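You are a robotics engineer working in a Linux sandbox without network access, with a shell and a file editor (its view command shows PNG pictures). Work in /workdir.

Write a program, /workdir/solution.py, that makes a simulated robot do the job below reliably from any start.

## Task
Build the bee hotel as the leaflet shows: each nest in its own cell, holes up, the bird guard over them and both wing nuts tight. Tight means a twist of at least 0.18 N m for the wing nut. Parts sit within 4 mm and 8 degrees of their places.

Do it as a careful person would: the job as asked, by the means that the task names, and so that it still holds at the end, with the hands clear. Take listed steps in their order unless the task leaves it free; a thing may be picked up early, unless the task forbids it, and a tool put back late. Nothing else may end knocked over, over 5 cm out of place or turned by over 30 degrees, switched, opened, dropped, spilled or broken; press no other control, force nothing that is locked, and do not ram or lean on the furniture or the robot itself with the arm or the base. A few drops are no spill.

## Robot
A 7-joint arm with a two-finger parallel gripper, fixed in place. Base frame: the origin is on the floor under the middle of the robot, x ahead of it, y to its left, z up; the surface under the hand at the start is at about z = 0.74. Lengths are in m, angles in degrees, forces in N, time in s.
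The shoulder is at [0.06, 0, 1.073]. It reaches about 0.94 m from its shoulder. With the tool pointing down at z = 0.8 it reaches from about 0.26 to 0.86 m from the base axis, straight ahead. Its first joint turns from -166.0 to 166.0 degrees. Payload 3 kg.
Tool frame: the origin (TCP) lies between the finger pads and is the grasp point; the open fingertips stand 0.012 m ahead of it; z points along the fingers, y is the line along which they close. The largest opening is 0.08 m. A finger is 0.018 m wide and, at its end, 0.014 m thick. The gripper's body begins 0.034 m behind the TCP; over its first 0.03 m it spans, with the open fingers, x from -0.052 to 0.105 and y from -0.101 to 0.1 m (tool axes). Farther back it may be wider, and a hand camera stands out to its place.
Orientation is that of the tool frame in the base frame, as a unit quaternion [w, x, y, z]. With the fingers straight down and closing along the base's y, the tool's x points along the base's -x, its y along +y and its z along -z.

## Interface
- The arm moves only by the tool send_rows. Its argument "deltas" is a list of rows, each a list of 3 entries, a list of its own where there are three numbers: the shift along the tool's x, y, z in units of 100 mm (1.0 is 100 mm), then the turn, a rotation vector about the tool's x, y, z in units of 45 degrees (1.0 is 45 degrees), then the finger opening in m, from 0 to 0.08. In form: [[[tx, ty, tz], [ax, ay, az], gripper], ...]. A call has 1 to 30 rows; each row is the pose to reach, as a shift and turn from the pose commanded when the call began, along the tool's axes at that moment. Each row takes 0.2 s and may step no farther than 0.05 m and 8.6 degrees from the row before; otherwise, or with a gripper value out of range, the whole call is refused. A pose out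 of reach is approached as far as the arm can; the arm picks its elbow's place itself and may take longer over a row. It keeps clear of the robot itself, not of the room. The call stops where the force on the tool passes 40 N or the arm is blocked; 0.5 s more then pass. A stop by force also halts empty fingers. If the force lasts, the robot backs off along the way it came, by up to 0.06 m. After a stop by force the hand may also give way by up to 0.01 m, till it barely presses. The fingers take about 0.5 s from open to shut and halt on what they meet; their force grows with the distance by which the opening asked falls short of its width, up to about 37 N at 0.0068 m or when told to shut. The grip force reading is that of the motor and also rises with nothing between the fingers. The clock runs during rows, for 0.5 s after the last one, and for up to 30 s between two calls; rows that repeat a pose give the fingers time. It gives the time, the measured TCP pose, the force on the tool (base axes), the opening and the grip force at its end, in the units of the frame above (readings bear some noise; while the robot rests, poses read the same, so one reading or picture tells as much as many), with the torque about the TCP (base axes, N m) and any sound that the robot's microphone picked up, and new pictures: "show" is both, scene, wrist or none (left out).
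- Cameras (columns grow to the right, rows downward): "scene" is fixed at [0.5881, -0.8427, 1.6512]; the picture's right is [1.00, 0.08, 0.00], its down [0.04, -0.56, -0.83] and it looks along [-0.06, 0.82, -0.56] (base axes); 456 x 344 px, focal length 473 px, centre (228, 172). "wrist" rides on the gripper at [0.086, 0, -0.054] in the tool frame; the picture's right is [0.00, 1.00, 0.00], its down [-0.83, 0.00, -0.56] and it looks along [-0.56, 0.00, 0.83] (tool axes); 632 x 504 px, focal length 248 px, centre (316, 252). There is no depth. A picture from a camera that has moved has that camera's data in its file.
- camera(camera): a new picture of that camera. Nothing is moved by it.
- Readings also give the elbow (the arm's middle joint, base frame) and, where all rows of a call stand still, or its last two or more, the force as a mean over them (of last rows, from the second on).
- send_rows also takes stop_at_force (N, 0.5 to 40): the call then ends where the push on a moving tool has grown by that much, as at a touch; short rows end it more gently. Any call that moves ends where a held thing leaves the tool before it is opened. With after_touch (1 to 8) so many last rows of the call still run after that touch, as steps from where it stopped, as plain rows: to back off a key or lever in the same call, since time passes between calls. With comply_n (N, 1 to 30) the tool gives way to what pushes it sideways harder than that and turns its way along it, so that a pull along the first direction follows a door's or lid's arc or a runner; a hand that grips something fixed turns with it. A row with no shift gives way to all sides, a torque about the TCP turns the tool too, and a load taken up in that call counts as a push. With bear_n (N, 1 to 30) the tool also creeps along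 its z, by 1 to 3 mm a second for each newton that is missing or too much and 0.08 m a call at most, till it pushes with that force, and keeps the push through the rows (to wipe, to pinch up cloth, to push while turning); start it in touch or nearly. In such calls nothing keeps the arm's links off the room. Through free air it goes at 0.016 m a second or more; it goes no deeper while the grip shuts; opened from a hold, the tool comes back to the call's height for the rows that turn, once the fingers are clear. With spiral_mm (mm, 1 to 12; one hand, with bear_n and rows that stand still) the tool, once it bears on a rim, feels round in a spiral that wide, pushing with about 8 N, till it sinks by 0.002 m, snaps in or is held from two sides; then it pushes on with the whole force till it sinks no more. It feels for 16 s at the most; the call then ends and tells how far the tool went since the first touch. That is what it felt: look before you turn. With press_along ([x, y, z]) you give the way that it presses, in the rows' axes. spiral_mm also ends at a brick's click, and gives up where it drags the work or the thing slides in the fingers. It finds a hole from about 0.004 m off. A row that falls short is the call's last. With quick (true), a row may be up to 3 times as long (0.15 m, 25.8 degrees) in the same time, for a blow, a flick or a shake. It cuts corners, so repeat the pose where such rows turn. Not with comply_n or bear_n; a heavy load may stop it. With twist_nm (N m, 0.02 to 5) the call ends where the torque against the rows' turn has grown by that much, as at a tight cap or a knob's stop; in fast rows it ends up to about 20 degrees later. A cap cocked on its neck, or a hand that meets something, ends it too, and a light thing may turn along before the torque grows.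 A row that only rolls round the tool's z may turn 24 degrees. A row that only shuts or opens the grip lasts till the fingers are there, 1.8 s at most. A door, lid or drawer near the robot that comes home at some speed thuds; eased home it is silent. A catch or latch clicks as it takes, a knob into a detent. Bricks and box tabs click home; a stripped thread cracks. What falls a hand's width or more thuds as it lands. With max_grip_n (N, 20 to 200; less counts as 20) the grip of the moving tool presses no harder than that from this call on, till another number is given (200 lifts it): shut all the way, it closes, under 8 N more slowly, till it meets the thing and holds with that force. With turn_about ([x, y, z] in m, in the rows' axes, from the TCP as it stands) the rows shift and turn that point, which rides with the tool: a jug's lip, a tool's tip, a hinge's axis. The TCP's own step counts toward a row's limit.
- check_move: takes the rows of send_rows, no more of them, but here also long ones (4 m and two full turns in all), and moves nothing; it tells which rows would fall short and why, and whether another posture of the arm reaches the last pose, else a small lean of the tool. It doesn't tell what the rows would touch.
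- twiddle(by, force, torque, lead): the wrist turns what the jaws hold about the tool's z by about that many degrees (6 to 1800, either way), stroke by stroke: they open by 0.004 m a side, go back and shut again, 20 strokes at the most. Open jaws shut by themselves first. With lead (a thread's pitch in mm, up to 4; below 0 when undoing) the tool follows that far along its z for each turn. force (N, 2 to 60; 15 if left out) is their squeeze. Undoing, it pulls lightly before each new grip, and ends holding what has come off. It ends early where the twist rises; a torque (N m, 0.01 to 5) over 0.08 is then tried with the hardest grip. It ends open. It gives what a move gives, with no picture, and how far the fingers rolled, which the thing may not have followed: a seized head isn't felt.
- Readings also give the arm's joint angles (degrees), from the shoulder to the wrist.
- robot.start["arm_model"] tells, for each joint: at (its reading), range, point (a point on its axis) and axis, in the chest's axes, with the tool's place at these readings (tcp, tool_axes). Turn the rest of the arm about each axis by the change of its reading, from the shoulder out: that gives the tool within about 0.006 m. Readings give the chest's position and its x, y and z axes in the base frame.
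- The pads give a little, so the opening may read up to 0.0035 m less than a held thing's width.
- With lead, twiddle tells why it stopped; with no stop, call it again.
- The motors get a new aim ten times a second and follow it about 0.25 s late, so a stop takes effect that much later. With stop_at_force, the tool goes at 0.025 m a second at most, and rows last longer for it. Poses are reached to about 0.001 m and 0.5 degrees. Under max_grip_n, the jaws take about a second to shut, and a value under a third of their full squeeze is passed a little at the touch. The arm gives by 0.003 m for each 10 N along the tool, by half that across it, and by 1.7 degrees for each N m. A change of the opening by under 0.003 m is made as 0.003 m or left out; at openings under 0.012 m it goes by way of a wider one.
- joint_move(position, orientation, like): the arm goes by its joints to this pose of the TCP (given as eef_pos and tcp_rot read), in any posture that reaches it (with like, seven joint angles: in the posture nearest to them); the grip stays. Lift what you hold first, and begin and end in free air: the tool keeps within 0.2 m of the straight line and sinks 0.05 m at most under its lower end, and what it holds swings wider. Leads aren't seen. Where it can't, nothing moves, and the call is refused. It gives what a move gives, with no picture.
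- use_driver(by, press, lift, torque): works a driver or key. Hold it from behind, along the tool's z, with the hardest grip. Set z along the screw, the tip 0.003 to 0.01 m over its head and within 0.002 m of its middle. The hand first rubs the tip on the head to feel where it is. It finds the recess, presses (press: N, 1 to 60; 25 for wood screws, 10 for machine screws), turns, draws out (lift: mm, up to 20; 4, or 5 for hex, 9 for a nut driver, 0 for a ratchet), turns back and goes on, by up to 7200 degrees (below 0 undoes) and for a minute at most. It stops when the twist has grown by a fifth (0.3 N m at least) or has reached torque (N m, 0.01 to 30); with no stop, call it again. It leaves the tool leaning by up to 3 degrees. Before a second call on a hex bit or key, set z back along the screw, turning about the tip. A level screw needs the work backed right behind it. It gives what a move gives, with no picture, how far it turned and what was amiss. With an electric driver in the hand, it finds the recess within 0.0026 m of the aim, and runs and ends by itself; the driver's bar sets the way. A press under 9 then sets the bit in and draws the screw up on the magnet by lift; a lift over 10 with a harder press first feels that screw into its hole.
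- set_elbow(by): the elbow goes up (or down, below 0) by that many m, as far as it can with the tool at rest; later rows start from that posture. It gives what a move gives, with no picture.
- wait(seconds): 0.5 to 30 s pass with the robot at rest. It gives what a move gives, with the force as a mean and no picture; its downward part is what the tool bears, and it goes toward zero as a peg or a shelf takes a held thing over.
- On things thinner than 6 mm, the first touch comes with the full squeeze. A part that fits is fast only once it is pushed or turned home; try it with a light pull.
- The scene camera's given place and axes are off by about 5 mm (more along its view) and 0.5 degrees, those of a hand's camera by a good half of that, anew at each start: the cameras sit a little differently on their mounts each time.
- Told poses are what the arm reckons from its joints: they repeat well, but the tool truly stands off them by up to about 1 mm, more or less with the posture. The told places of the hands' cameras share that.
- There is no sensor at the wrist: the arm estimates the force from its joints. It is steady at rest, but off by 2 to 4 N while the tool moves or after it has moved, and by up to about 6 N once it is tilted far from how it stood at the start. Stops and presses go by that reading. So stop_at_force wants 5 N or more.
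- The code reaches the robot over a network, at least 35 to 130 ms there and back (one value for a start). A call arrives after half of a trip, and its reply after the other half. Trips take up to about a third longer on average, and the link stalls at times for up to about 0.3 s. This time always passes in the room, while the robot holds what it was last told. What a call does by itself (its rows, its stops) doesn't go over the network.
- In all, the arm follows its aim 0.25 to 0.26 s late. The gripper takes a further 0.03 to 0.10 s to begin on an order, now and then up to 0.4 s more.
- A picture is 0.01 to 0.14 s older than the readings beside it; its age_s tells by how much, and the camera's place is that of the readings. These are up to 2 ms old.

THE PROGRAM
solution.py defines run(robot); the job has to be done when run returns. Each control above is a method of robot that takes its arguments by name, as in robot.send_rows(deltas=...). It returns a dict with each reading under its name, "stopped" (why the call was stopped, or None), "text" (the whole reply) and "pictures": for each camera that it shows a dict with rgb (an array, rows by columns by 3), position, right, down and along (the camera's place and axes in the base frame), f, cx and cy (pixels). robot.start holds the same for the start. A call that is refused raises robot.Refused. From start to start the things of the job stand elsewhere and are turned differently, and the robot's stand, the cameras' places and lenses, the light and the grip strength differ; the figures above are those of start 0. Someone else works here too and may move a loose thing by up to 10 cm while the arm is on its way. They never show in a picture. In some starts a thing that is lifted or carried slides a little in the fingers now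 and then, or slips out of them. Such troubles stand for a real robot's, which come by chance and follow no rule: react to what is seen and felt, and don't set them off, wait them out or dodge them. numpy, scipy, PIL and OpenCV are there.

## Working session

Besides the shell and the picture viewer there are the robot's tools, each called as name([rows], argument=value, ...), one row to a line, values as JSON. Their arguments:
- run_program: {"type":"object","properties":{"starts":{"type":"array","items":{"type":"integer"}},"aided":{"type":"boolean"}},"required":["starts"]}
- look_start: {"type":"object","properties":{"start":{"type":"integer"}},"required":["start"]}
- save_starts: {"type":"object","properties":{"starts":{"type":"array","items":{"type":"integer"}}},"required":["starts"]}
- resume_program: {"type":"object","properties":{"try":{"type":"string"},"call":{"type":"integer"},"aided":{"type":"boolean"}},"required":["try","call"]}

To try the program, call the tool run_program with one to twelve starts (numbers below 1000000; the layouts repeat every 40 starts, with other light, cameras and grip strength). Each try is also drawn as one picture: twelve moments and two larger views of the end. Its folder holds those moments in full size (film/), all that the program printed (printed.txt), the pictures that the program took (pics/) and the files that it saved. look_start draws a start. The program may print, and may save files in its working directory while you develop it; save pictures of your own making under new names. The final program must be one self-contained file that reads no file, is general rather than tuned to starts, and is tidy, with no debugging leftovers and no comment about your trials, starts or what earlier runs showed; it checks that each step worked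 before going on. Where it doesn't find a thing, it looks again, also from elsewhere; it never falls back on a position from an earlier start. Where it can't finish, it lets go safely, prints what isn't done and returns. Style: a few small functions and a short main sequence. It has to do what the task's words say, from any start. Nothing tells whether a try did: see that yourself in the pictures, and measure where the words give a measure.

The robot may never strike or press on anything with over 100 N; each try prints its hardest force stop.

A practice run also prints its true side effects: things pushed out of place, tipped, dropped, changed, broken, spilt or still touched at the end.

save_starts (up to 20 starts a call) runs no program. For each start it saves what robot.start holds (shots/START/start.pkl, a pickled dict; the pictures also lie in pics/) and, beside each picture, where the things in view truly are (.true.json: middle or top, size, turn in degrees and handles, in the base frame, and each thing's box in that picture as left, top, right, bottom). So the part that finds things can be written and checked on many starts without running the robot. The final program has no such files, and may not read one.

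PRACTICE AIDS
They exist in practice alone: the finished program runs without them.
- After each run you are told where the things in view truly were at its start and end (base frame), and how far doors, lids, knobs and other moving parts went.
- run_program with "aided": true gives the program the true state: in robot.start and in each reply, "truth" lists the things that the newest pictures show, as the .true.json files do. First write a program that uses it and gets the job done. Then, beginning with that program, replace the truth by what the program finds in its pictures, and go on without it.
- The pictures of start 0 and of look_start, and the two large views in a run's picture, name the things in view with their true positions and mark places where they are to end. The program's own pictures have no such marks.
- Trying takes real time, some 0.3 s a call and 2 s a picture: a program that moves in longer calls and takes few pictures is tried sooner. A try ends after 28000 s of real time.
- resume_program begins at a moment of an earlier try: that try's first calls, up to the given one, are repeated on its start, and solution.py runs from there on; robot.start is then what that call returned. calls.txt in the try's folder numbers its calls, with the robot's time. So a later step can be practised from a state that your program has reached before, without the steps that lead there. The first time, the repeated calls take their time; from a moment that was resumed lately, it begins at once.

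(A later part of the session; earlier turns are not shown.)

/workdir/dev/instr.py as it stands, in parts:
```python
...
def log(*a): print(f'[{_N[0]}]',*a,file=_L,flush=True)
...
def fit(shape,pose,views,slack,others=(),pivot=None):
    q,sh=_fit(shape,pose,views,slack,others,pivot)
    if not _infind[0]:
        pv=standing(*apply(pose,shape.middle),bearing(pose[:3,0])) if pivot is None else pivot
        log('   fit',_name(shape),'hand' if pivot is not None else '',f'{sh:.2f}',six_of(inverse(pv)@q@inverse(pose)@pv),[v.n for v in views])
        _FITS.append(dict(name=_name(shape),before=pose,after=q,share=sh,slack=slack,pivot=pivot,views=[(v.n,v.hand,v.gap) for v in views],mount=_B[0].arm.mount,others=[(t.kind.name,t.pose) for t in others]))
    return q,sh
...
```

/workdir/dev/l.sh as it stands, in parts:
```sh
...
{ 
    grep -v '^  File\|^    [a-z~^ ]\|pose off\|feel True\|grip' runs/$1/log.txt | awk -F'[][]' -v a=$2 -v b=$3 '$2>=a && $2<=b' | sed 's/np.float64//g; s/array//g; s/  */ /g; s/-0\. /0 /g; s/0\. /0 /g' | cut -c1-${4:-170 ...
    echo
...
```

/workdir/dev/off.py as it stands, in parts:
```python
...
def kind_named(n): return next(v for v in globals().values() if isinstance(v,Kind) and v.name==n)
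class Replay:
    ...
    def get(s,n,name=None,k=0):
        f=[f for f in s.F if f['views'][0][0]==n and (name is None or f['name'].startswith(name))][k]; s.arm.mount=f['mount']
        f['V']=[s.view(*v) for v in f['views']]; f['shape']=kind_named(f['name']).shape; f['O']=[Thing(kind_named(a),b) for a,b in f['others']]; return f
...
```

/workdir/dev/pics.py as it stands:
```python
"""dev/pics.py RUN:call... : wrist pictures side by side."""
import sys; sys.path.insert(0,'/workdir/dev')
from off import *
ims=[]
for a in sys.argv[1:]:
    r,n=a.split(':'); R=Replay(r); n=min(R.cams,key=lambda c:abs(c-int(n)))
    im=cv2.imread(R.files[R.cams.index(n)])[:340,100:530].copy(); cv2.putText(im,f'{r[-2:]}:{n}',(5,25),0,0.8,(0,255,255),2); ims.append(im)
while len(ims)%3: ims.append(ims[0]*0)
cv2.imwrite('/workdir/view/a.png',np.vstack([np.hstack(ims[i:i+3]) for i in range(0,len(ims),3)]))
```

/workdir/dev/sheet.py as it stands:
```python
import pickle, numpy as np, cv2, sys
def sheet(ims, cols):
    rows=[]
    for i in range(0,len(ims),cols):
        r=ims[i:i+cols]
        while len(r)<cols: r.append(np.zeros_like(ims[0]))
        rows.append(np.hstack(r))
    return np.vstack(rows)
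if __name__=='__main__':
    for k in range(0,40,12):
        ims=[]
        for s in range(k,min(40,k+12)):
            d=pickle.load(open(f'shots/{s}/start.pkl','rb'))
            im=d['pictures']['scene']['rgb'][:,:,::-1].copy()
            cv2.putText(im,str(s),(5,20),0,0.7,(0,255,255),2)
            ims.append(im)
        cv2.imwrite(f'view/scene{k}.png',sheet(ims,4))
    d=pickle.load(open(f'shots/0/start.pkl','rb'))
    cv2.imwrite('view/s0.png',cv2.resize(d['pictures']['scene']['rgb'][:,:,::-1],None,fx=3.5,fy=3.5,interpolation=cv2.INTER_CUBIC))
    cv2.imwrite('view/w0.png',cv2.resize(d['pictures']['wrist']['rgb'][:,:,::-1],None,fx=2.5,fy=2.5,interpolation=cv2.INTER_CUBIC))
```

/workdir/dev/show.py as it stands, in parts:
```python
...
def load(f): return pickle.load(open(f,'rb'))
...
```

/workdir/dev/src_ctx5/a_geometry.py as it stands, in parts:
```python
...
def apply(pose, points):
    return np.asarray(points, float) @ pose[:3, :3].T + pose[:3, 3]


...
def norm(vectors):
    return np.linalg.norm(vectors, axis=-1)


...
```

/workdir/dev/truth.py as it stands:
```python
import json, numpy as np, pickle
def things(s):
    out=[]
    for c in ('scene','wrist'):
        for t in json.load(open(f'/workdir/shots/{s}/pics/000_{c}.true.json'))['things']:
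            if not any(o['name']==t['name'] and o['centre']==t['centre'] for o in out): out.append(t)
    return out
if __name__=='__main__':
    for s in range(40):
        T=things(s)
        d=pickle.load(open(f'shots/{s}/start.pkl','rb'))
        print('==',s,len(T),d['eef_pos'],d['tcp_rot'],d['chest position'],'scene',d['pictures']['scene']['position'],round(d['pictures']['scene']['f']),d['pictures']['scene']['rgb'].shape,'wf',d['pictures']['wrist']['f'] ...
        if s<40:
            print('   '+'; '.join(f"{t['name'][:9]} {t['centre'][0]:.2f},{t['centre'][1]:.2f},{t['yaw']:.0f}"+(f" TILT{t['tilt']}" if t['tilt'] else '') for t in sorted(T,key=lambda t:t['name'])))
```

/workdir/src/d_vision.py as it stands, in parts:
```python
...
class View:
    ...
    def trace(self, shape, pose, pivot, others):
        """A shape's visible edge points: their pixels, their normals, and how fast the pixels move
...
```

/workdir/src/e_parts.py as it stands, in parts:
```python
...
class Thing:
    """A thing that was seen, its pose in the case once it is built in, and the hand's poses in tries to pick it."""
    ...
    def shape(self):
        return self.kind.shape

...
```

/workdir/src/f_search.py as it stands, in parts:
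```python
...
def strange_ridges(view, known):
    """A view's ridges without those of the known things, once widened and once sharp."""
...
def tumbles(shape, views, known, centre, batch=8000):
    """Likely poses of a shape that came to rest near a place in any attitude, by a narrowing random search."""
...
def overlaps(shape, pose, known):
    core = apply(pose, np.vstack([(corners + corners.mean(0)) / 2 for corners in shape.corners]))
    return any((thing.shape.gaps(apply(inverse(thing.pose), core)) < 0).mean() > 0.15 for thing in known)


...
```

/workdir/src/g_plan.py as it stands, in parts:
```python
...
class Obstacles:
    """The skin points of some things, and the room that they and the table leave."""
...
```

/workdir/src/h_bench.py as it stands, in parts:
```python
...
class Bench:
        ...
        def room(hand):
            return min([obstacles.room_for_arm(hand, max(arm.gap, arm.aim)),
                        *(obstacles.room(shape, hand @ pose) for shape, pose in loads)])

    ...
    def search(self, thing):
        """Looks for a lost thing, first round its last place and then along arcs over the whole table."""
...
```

```bash
cd /workdir; awk '/build_in reed bundle True/{f=1} f' runs/036_start50/log.txt | sed 's/  */ /g; s/np.float64//g; s/array//g' | grep -v " fit \|TRUE off" | cut -c1-200 | head -40; python dev/pics.py 036_start49:262 036_start49:268 036_start49:275 036_start50:190 036_start50:200 036_start50:210
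```

```text
[243] === build_in reed bundle True t=419.5 
[243] plan pale nest block [673.97 66.36 825. -0. -0. 55.59] g [ 0. 0. 85.] w 50 goal [720.25 52.53 752.5 ] up 1.0 
[245] pose off [-0.01 -0.24 -0.8 -0.21 -0.17 0.18]
[249] feel True left [-0. 0. 0.] 
[250] grip 0 gap 49.8 f 29.0 
[252] CALL send_rows {} | eef_pos: [0.4925, 0.5727, 0.934] ; ft_force: [0.4, -0.8, -0.4] ; opening: 0.0 ; j: [32.0, 41.5, 27.6, 82.8, -20.3, 61.0, -63.0] ; stopped in row 8: the held thing left the to
[252] TROUBLE in line_up : a part slipped out of the fingers
[252] TROUBLE in build_in : a part slipped out of the fingers
[253] grip 0 gap 0.0 f 22.7 
[254] grip 8.0 gap 8.1 f 0.0 
[261] find pale nest block (([466., 550., 813.]), (-0.0)) [(0.25, 0.5, 0.7), (0.19, 0.5, 0.62), (0.17, 0.5, 0.59)]
[261] find brown nest block (([477., 724., 785.]), (1.0)) [(0.36, 0.55, 0.81), (0.01, 0.13, 0.26)]
[261] reviewed [492.5 572.7 934. ] lost [] (10.2s)
[261] === recovered (10.2s)
[267] pose off [ 1.02 1.08 0.31 0.04 -0.15 0. ]
[267] mottle 0.170 
[267] mottle 0.104 
[267] plan pale nest block NONE 
[267] plan pale nest block NONE 
[267] === set_aside pale nest block False fallen True 
[267] plan pale nest block NONE 
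[267] plan pale nest block NONE 
[267] plan pale nest block NONE 
[267] plan pale nest block NONE 
[267] plan pale nest block NONE 
[267] plan pale nest block NONE 
[267] plan pale nest block NONE 
[267] plan pale nest block NONE 
[267] TROUBLE in build_in : the hand can't get at the pale nest block
[268] grip 88.10000000000001 gap 80.1 f 0.0 
[276] find pale nest block (([472., 504., 803.]), (-0.0)) [(0.25, 0.5, 0.71), (0.21, 0.5, 0.64), (0.2, 0.46, 0.66)]
[276] reviewed [550.42 603.84 898.73] lost [] (10.6s)
[276] === recovered (10.6s)
[281] pose off [-0.15 0.32 -1.05 0.04 0.1 0.14]
[281] mottle 0.170 
[281] mottle 0.150 
[281] plan pale nest block NONE 
[281] plan pale nest block NONE 
[281] === set_aside pale nest block False fallen True 
[281] plan pale nest block NONE 
```

View /workdir/view/a.png

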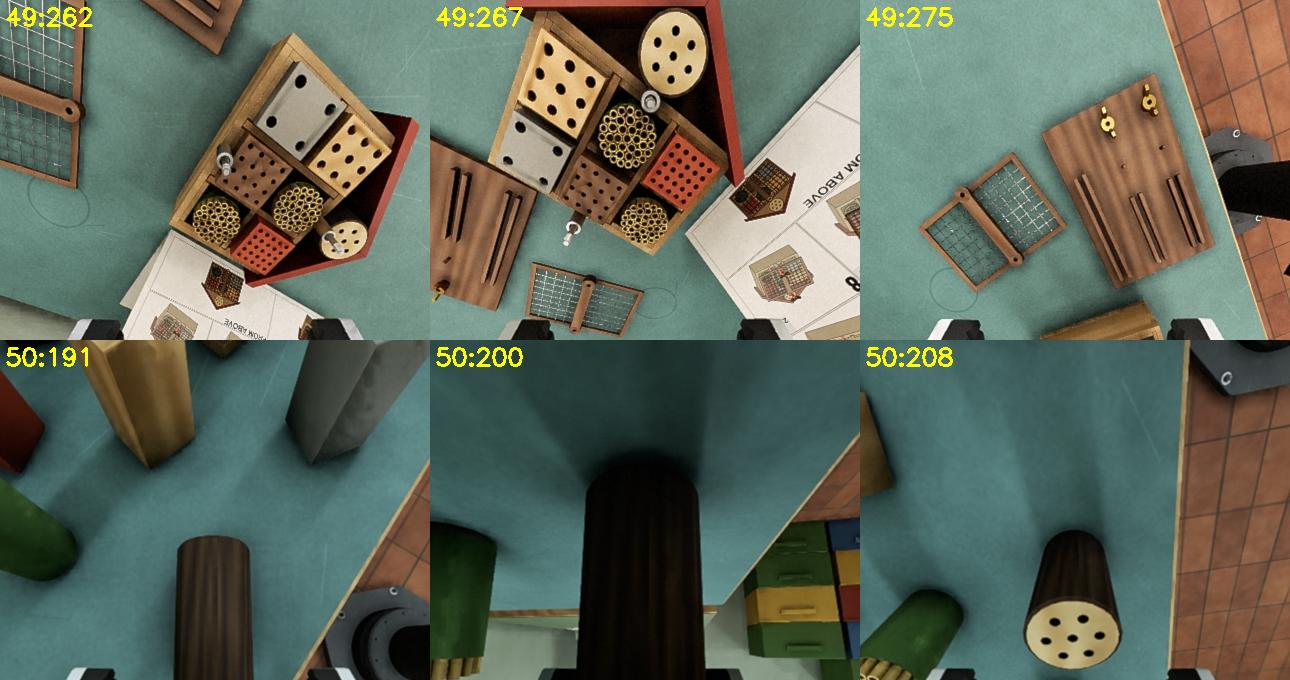

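```bash
cd /workdir; cat dev/ttum.py; python - <<'E'
import glob,re,collections
S=collections.defaultdict(list)
for f in glob.glob('runs/03[0236]*/log.txt')+glob.glob('runs/028*/log.txt'):
    L=open(f).read().split('\n')
    for i,l in enumerate(L):
        m=re.match(r'\[(\d+)\] === build_in (.*) True',l)
        if m:
            c=[float(re.search(r' (\d\.\d\d) ',x).group(1)) for x in L[max(0,i-3):i] if x.startswith(f'[{m.group(1)}]    fit {m.group(2)}')]
            if c: S[m.group(2)].append(max(c))
for k,v in S.items(): print(k,len(v),sorted(v)[:6])
E
```

```text
import sys; sys.path.insert(0,'/workdir/dev')
import off; from off import *
def tilt(p): return round(float(np.degrees(np.arccos(np.clip(p[2,2],-1,1)))))
for r in sys.argv[1:]:
    R=Replay(r); T=pickle.load(open(R.d+'/truth.pkl','rb')); seen=[]
    for f in R.F:
        if len(f['views'])!=3 or f['share']>0.45 or f['slack'][0]!=5: continue
        kind=kind_named(f['name']); n=f['views'][-1][0]; t=Thing(kind,f['before'])
        c=[x for v in f['views'] for x in T.get(v[0],[]) if x['name'].endswith(kind.name) and abs(x['tilt'])>7]
        if not c: continue
        x=min(c,key=lambda x:norm(1000*np.array(x['centre'])-t.middle)); m=1000*np.array(x['centre'])
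        if norm(m[:2]-t.middle[:2])>200 or any(norm(m-s)<5 for s in seen): continue
        seen.append(m); R.arm.mount=f['mount']; V=[R.view(*v) for v in f['views']]; O=[Thing(kind_named(a),b) for a,b in f['others']]
        t0=time.time(); out=[fit(kind.shape,p,V,(6,6,6,5,5,5),O) for p in tumbles(kind.shape,V,O,t.middle)]
        out=sorted([(round(float(s),2),int(norm(apply(p,kind.shape.middle)-m)),tilt(p)) for p,s in out if not overlaps(kind.shape,p,O)])[::-1]
        print(r[:3],r[-2:],n,kind.name[:5],'tilt',x['tilt'],'off',int(norm((m-t.middle)[:2])),out[:1],'false',[o for o in out if o[1]>12][:1],f'{time.time()-t0:.0f}s',flush=True)
long divider 39 [0.78, 0.83, 0.83, 0.83, 0.84, 0.84]
short divider 76 [0.78, 0.85, 0.89, 0.89, 0.9, 0.9]
spacer 75 [0.72, 0.74, 0.75, 0.77, 0.77, 0.78]
nest log 37 [0.67, 0.73, 0.74, 0.74, 0.74, 0.76]
reed bundle 72 [0.44, 0.49, 0.52, 0.54, 0.54, 0.54]
pale nest block 36 [0.84, 0.87, 0.87, 0.88, 0.88, 0.88]
red nest block 36 [0.86, 0.87, 0.88, 0.88, 0.89, 0.89]
brown nest block 36 [0.69, 0.71, 0.74, 0.75, 0.79, 0.8]
grey nest block 36 [0.83, 0.84, 0.85, 0.85, 0.85, 0.86]
bird guard 35 [0.85, 0.85, 0.85, 0.86, 0.86, 0.88]
wing nut 69 [0.53, 0.57, 0.59, 0.64, 0.64, 0.67]
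```

```bash
cd /workdir; grep -H "fit wing nut  *0\.[0-6]" runs/036*/log.txt | sed 's/runs.036_//; s/.log.txt//; s/  */ /g' | cut -c1-110; awk -F'[][]' '$2>=425 && $2<=470' runs/036_start51/log.txt | sed 's/  */ /g; s/np.float64//g; s/array//g' | grep -v "grip\|pose off" | cut -c1-170 | head -32; awk -F'[][]' '$2>=30 && $2<=70' runs/036_start54/log.txt | sed 's/  */ /g; s/np.float64//g; s/array//g' | grep -v "grip\|pose off" | cut -c1-170 | head -50
```

```text
start51:[334] fit wing nut 0.25 [ 3.26 3.38 0.64 0. -0. -8.82] [330, 332, 334]
start51:[356] fit wing nut 0.57 [-0.36 -0.3 1.55 -0.2 -0.16 0.88] [356]
start51:[356] fit wing nut 0.56 [-1.34 -0.23 3.15 -0.14 -0.18 0.87] [356]
start51:[361] fit wing nut 0.59 [-3.71 -0.3 1.02 -0. 0. 1.56] [361]
start51:[361] fit wing nut 0.65 [ 1.7 -0.13 1.58 0. 0. 0.73] [361, 359]
start51:[430] fit wing nut 0.61 [ 0.16 0.23 -0.03 0. 0. -0.45] [430, 427]
start51:[444] fit wing nut 0.19 [-5.1 -0.12 -0.46 -0. -0. -4.54] [440, 442, 444]
start54:[358] fit wing nut 0.51 [-0.08 -0.71 1.54 0.21 -0.22 -0.72] [358]
start54:[358] fit wing nut 0.53 [-0.32 -0.72 1.89 0.13 -0.21 -0.92] [358]
start54:[361] fit wing nut 0.67 [-1.11 0.43 0.4 0. 0. -5.16] [361]
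start54:[363] fit wing nut 0.63 [-1.45 0.47 1.19 0. 0. -5.1 ] [363]
start54:[363] fit wing nut 0.65 [ 1.26 0.04 1.37 0. 0. -0.14] [363, 361]
[425] === tighten True z=134.8 t=738.1 
[425] plan wing nut [481.49 -51.71 775.49 -0. 0. -40.92] g [ 0. 0. 15.5] w 17 goal [444.77 6.86 882. ] up 1.0 
[427] fit wing nut 0.88 [ 0.47 0.17 0.27 -0. 0. 0.03] [427]
[429] feel True left [0. 0. 0.] 
[430] fit wing nut 0.83 [-0.78 -0.8 -0.35 0. 0. 0.05] [430]
[430] fit wing nut 0.61 [ 0.16 0.23 -0.03 0. 0. -0.45] [430, 427]
[432] feel True left [0. 0. 0.] 
[435] CALL send_rows {} | eef_pos: [0.492, -0.1572, 0.9254] ; ft_force: [-0.1, -0.9, -1.0] ; opening: 0.0 ; j: [65.3, -15.4, -87.0, 143.5, -24.9, 39.9, 30.0] ; heard: thu
[435] TROUBLE in line_up : a part slipped out of the fingers
[435] TROUBLE in build_in : a part slipped out of the fingers
[440] TRUE off wing nut [ 48.01 94.23 -32.9 ] at [0.54, -0.063, 0.888] tilt 0
[442] TRUE off wing nut [ 48.01 94.23 -32.9 ] at [0.54, -0.063, 0.888] tilt 0
[444] TRUE off wing nut [ 48.01 94.23 -32.9 ] at [0.54, -0.063, 0.888] tilt 0
[444] fit case 0.74 [-0.06 -0.4 -0. 0. -0. -0.38] [440, 442, 444]
[444] fit divider board 0.66 [ 0.66 -0.5 -0. -0. 0. -0.42] [440, 442, 444]
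[444] fit wing nut 0.19 [-5.1 -0.12 -0.46 -0. -0. -4.54] [440, 442, 444]
[444] find wing nut (([ 478., -199., 777.]), (1.0)) [(0.39, 0.5, 0.89), (0.39, 0.5, 0.88), (0.39, 0.5, 0.88)]
[444] reviewed [ 492. -157.2 925.4] lost [] (8.4s)
[444] === recovered (8.4s)
[444] plan wing nut [462.87 -25.42 781.37 1.14 -0.21 -12.89] g [ 0. 0. 15.5] w 17 goal [444.96 6.81 882. ] up 1.0 
[446] fit wing nut 0.88 [-0.32 0.19 0.03 -0. -0. 0.54] [446]
[448] feel True left [0. 0. 0.] 
[449] fit wing nut 0.85 [ 0.39 -0.19 0.31 -0. -0. -0.38] [449]
[449] fit wing nut 0.82 [-0.69 0.03 0.77 -0. -0. 0.06] [449, 446]
[451] feel True left [0. 0. 0.] 
[455] TRUE held wing nut err(tool) [-1.2 0.22 0.46] tilt 1 believed 0.0
[455] fit wing nut hand 0.53 [-0.22 0.29 -0.02 0.06 -0.07 0.07] [455]
[455] fit wing nut hand 0.63 [-2.6 0.29 1.96 0.51 0.42 0.25] [455]
[455] fit wing nut hand 0.69 [-3.77 0.18 2.97 0.59 -1.34 -0.1 ] [455]
[455] fit case 0.87 [-0.25 -0.24 -0. -0. -0. -0.01] [455]
[457] TRUE held wing nut err(tool) [-0.29 -0.54 0.59] tilt 1 believed 0.0
[457] fit wing nut hand 0.64 [-0.32 0.11 0.49 -0.01 0.55 0.35] [457]
[31] feel True left [-0. 0. 0.] 
[36] TRUE held long divider err(tool) [1.15 0.25 0.95] tilt 0 believed 0.0
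[36] fit long divider hand 0.74 [ 0.21 -0.09 1.48 0.35 0.3 0.09] [36]
[36] fit long divider hand 0.84 [-1.11 -0.06 2.26 0.13 -0.03 0.09] [36]
[36] fit case 0.85 [ 0.05 0.2 0. -0. -0. -0.03] [36]
[38] TRUE held long divider err(tool) [ 1.48 0.29 -1.61] tilt 0 believed 0.0
[38] fit long divider hand 0.83 [-0.11 0.02 -0.01 0.08 -0.07 -0.04] [38]
[38] fit case 0.85 [ 0.03 0.32 0. -0. 0. 0.02] [38]
[39] lined up rise 1 [413.5 3.95 892.88 0. 0. -9.89] in case [ 0. 0. 12.5 0. 0. 0. ] 
[40] CALL send_rows {'stop_at_force': 8.0} | eef_pos: [0.473, 0.0286, 0.8826] ; ft_force: [-0.8, 1.3, 0.4] ; opening: 0.006 ; j: [-15.5, -1.6, 19.6, 153.6, 1.5, 28.0, 8.6
[40] feel False left [ 0.48 0.13 63.72] 
[43] TRUE held long divider err(tool) [ 3. -0.01 -3.27] tilt 2 believed 0.0
[43] fit long divider hand 0.76 [-0.07 -0.04 -0.25 -0.05 1.48 0.03] [43]
[43] fit long divider hand 0.77 [ 1.3 0.02 -0.99 -0.26 2.01 0.03] [43]
[43] fit case 0.91 [-0.18 -0.29 0. -0. 0. 0.02] [43]
[45] TRUE held long divider err(tool) [ 2.17 0.22 -2.34] tilt 0 believed 0.0
[45] fit long divider hand 0.79 [-0.07 -0.03 -0.26 0.04 0.16 0.04] [45]
[45] fit long divider hand 0.77 [-0.08 -0.03 -0.25 0.06 0.13 0.05] [45]
[45] fit case 0.82 [-0.1 0.36 0. -0. -0. -0.09] [45]
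[46] lined up rise 1 [413.32 3.96 892.76 -0. -0. -9.92] in case [ 0. -0. 12.5 0. 0. 0. ] 
[47] CALL send_rows {'stop_at_force': 8.0} | eef_pos: [0.4731, 0.0286, 0.832] ; ft_force: [-0.3, 1.0, 1.9] ; opening: 0.006 ; j: [-15.0, 8.1, 17.6, 152.8, -6.3, 20.6, 14.
[47] feel False left [ 0.77 0.03 13.24] 
[50] TRUE held long divider err(tool) [ 9.63 -0.22 -21.26] tilt 21 believed 0.0
[50] fit long divider hand 0.14 [ 0.46 -0.08 -0.25 0. -0.96 0.04] [50]
[50] fit long divider hand 0.32 [-1.12 0.45 -7.93 0.82 7.71 0.55] [50]
[50] fit long divider hand 0.31 [-17.62 0.26 -3.31 0.39 10. 0.76] [50]
[50] TROUBLE in line_up : the long divider does not sit in the fingers as it should
[50] TROUBLE in build_in : the long divider does not sit in the fingers as it should
[56] CALL send_rows {'stop_at_force': 8.0} | eef_pos: [0.4496, -0.5937, 0.8143] ; ft_force: [-1.1, 1.4, 2.1] ; opening: 0.006 ; j: [-50.2, 46.4, -7.7, 89.4, 8.0, 42.2, 4.
[56] feel False left [-1.86 -0.25 58.82] 
[58] put down 
[61] TRUE off long divider [-2.81 5.76 -8.27] at [0.43, -0.55, 0.775] tilt 0
[63] TRUE off long divider [-2.81 5.76 -8.27] at [0.43, -0.55, 0.775] tilt 0
[65] TRUE off long divider [-2.81 5.76 -8.27] at [0.43, -0.55, 0.775] tilt 0
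[65] fit case 0.94 [-0.08 -0.48 0. -0. 0. 0.1 ] [61, 63, 65]
[65] fit red nest block 0.84 [ 0.08 0.44 -0. -0. -0. 0. ] [61, 63, 65]
[65] reviewed [470.82 29.99 907.2 ] lost ['long divider'] 
[65] === recovered 
[68] TRUE off long divider [-2.81 5.76 -8.27] at [0.43, -0.55, 0.775] tilt 0
[70] TRUE off long divider [-2.81 5.76 -8.27] at [0.43, -0.55, 0.775] tilt 0
```

```bash
cd /workdir; ls runs | sed 's/_start/:/' | tr '\n' ' ' | tail -c 700; grep -l "DEV DROP" runs/*/log.txt | tr '\n' ' '; cat > dev/ttum2.py <<'E'
import sys; sys.path.insert(0,'/workdir/dev')
import off; from off import *
def novelty(shape,pose,views,ridges,known):
    values=[]
    for view,ridge in zip(views,ridges):
        pixels,normals,_=view.trace(shape,pose,pose,known)
        way=np.rint(np.arctan2(normals[:,1],normals[:,0])*8/np.pi).astype(int)%8
        values.append(ridge[way,np.rint(pixels[:,1]).astype(int),np.rint(pixels[:,0]).astype(int)])
    v=np.concatenate(values); return (v>0.05).mean() if len(v) else 0,len(v)
def one(r):
    R=Replay(r); T=pickle.load(open(R.d+'/truth.pkl','rb')); seen=[]; lines=[]
    for f in R.F:
        if len(f['views'])!=3 or f['share']>0.45 or f['slack'][0]!=5: continue
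        kind=kind_named(f['name']); n=f['views'][-1][0]; t=Thing(kind,f['before'])
        if not kind.grasps: continue
        c=[1000*np.array(x['centre']) for v in f['views'] for x in T.get(v[0],[]) if x['name'].endswith(kind.name)] or [np.zeros(3)]
        m=min(c,key=lambda x:norm(x-t.middle))
        if any(norm(m-s)<5 for s in seen): continue
        seen.append(m); R.arm.mount=f['mount']; V=[R.view(*v) for v in f['views']]; O=[Thing(kind_named(a),b) for a,b in f['others']]
        S=[strange_ridges(v,O)[1] for v in V]; ob=Obstacles(O)
        out=[fit(kind.shape,p,V,(6,6,6,5,5,5),O) for p in tumbles(kind.shape,V,O,t.middle)]
        out=sorted([(round(float(s),2),int(min(norm(apply(p,kind.shape.middle)-x) for x in c)),round(float(novelty(kind.shape,p,V,S,O)[0]),2),int(ob.room(kind.shape,p))) for p,s in out if not overlaps(kind.shape,p,O)])[::-1]
        lines.append(f"{r[:3]}:{r[-2:]} {n} {kind.name[:5]} T{[o for o in out if o[1]<=8][:1]} F{[o for o in out if o[1]>15 and o[0]>0.55][:2]}".replace(', ',' '))
    return lines
from multiprocessing import Pool
with Pool(2) as P:
    for L in P.imap(one,sys.argv[1:]):
        for l in L: print(l,flush=True)
E
cd dev; timeout 560 python ttum2.py $(grep -l "DEV DROP" ../runs/*/log.txt | cut -d/ -f3 | tail -12) 036_start50 036_start51 033_start47 2>&1 | tail -60
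```

```text
013:0 013:41 013:44 013:45 014:0 014:44 015:0 015:2 015:3 015:41 015:44 015:6 016:41 017:35 017:6 018:6 019:6 020:6 021:6 022:1 022:12 022:15 022:16 022:19 022:4 023:12 023:15 023:16 023:19 023:31 023:5 023:7 023:8 024:1 024:15 024:19 024:4 025:1 025:15 025:19 025:4 026:10 026:11 026:12 026:13 026:14 026:16 026:17 026:18 026:20 026:21 026:8 026:9 027:11 027:14 027:21 027:4 028:22 028:23 028:24 028:25 028:26 028:27 028:28 028:29 029:26 030:30 030:32 030:34 030:36 030:37 030:38 030:39 030:66 031:22 031:24 031:27 031:38 032:1 032:11 032:12 032:16 032:3 032:38 032:5 032:9 033:12 033:40 033:42 033:43 033:46 033:47 033:48 033:9 034:40 035:40 036:40 036:46 036:49 036:50 036:51 036:53 036:54 036:55 runs/024_start1/log.txt runs/024_start15/log.txt runs/024_start19/log.txt runs/024_start4/log.txt runs/025_start1/log.txt runs/025_start15/log.txt runs/025_start19/log.txt runs/025_start4/log.txt runs/027_start11/log.txt runs/027_start14/log.txt runs/027_start21/log.txt runs/027_start4/log.txt runs/031_start22/log.txt runs/031_start24/log.txt runs/031_start27/log.txt runs/031_start38/log.txt 025:15 139 pale  T[(0.93 1 0.96 -1)] F[]
025:15 225 red n T[(0.87 0 0.92 0)] F[]
025:15 281 brown T[] F[]
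025:15 344 grey  T[(0.77 1 0.88 -1)] F[]
025:19 45 nest  T[(0.85 2 0.89 -2)] F[]
025:19 45 reed  T[(0.81 3 0.94 2)] F[]
025:19 133 reed  T[(0.63 4 0.83 -1)] F[]
025:19 153 reed  T[(0.57 3 0.75 -4)] F[]
025:19 224 pale  T[(0.87 1 0.96 0)] F[]
025:19 236 pale  T[(0.9 1 0.95 0)] F[]
025:19 273 red n T[(0.91 2 0.95 0)] F[]
025:19 291 red n T[] F[]
025:t4 46 nest  T[] F[(0.58 135 0.55 30)]
027:11 31 reed  T[] F[]
027:11 50 wing  T[(0.94 1 0.97 4)] F[]
027:11 74 wing  T[(0.91 2 0.98 -1)] F[]
027:11 117 short T[(0.84 0 0.91 -1)] F[]
027:11 135 long  T[(0.8 0 0.97 -1)] F[]
027:11 153 bird  T[(0.93 1 0.96 -1)] F[(0.59 24 0.59 -91) (0.59 16 0.49 -103)]
027:11 153 space T[(0.68 1 0.77 1)] F[(0.8 24 0.79 -7) (0.8 24 0.79 -7)]
027:14 46 wing  T[(0.93 1 0.94 4)] F[]
027:14 83 short T[(0.93 1 0.96 0)] F[]
027:14 100 short T[] F[(0.58 158 0.44 -11) (0.57 188 0.22 -68)]
027:14 117 long  T[(0.8 0 0.77 0)] F[]
027:14 136 bird  T[(0.5 4 0.61 -91)] F[]
027:14 136 space T[(0.55 4 0.66 3)] F[(0.69 58 0.72 0) (0.69 46 0.74 -8)]
027:14 136 space T[] F[(0.68 58 0.72 0) (0.68 58 0.72 0)]
027:21 44 wing  T[(0.9 1 0.93 3)] F[]
027:21 68 wing  T[(0.93 1 0.98 -1)] F[]
027:21 111 short T[(0.81 0 0.94 0)] F[]
027:21 130 long  T[(0.78 1 0.91 0)] F[(0.6 158 0.45 -27) (0.58 159 0.49 -26)]
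027:21 148 bird  T[(0.94 0 0.98 0)] F[(0.65 42 0.58 -109) (0.6 39 0.58 -106)]
027:t4 45 wing  T[(0.88 1 0.93 4)] F[]
027:t4 69 wing  T[(0.96 1 0.98 -1)] F[]
027:t4 92 short T[(0.93 1 0.93 0)] F[]
027:t4 109 short T[(0.94 0 0.94 0)] F[]
027:t4 126 long  T[] F[]
031:22 47 long  T[(0.85 2 0.94 0)] F[]
031:22 177 short T[] F[(0.56 135 0.27 -1)]
031:22 220 short T[] F[]
031:24 46 long  T[(0.86 1 0.94 -1)] F[]
031:24 175 short T[(0.88 1 0.82 0)] F[]
031:24 194 short T[(0.86 0 0.87 0)] F[(0.57 202 0.42 -42)]
031:27 46 long  T[(0.83 1 0.98 -1)] F[]
031:27 75 long  T[(0.77 1 0.93 -2)] F[]
031:27 130 short T[(0.73 1 0.89 -1)] F[(0.56 54 0.55 -3)]
031:27 149 short T[(0.82 0 0.78 0)] F[]
031:38 48 long  T[(0.83 1 0.97 -1)] F[]
031:38 80 long  T[(0.83 1 0.95 -1)] F[]
031:38 80 reed  T[(0.76 3 0.91 3)] F[]
031:38 143 long  T[(0.83 0 0.88 0)] F[(0.72 89 0.09 -2) (0.59 16 0.62 3)]
036:50 131 nest  T[(0.85 1 0.86 -1)] F[]
036:50 261 pale  T[] F[(0.74 250 0.05 -22) (0.74 250 0.05 -22)]
036:50 261 brown T[(0.88 1 0.92 -1)] F[(0.68 76 0.77 -3) (0.68 76 0.77 -3)]
036:51 135 nest  T[] F[]
036:51 278 reed  T[(0.77 4 0.92 4)] F[]
036:51 334 wing  T[(0.89 1 0.94 4)] F[]
036:51 444 wing  T[(0.89 1 0.89 -1)] F[]
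033:47 244 reed  T[] F[]
033:47 327 bird  T[] F[(0.69 26 0.6 -107) (0.68 41 0.58 -108)]
```

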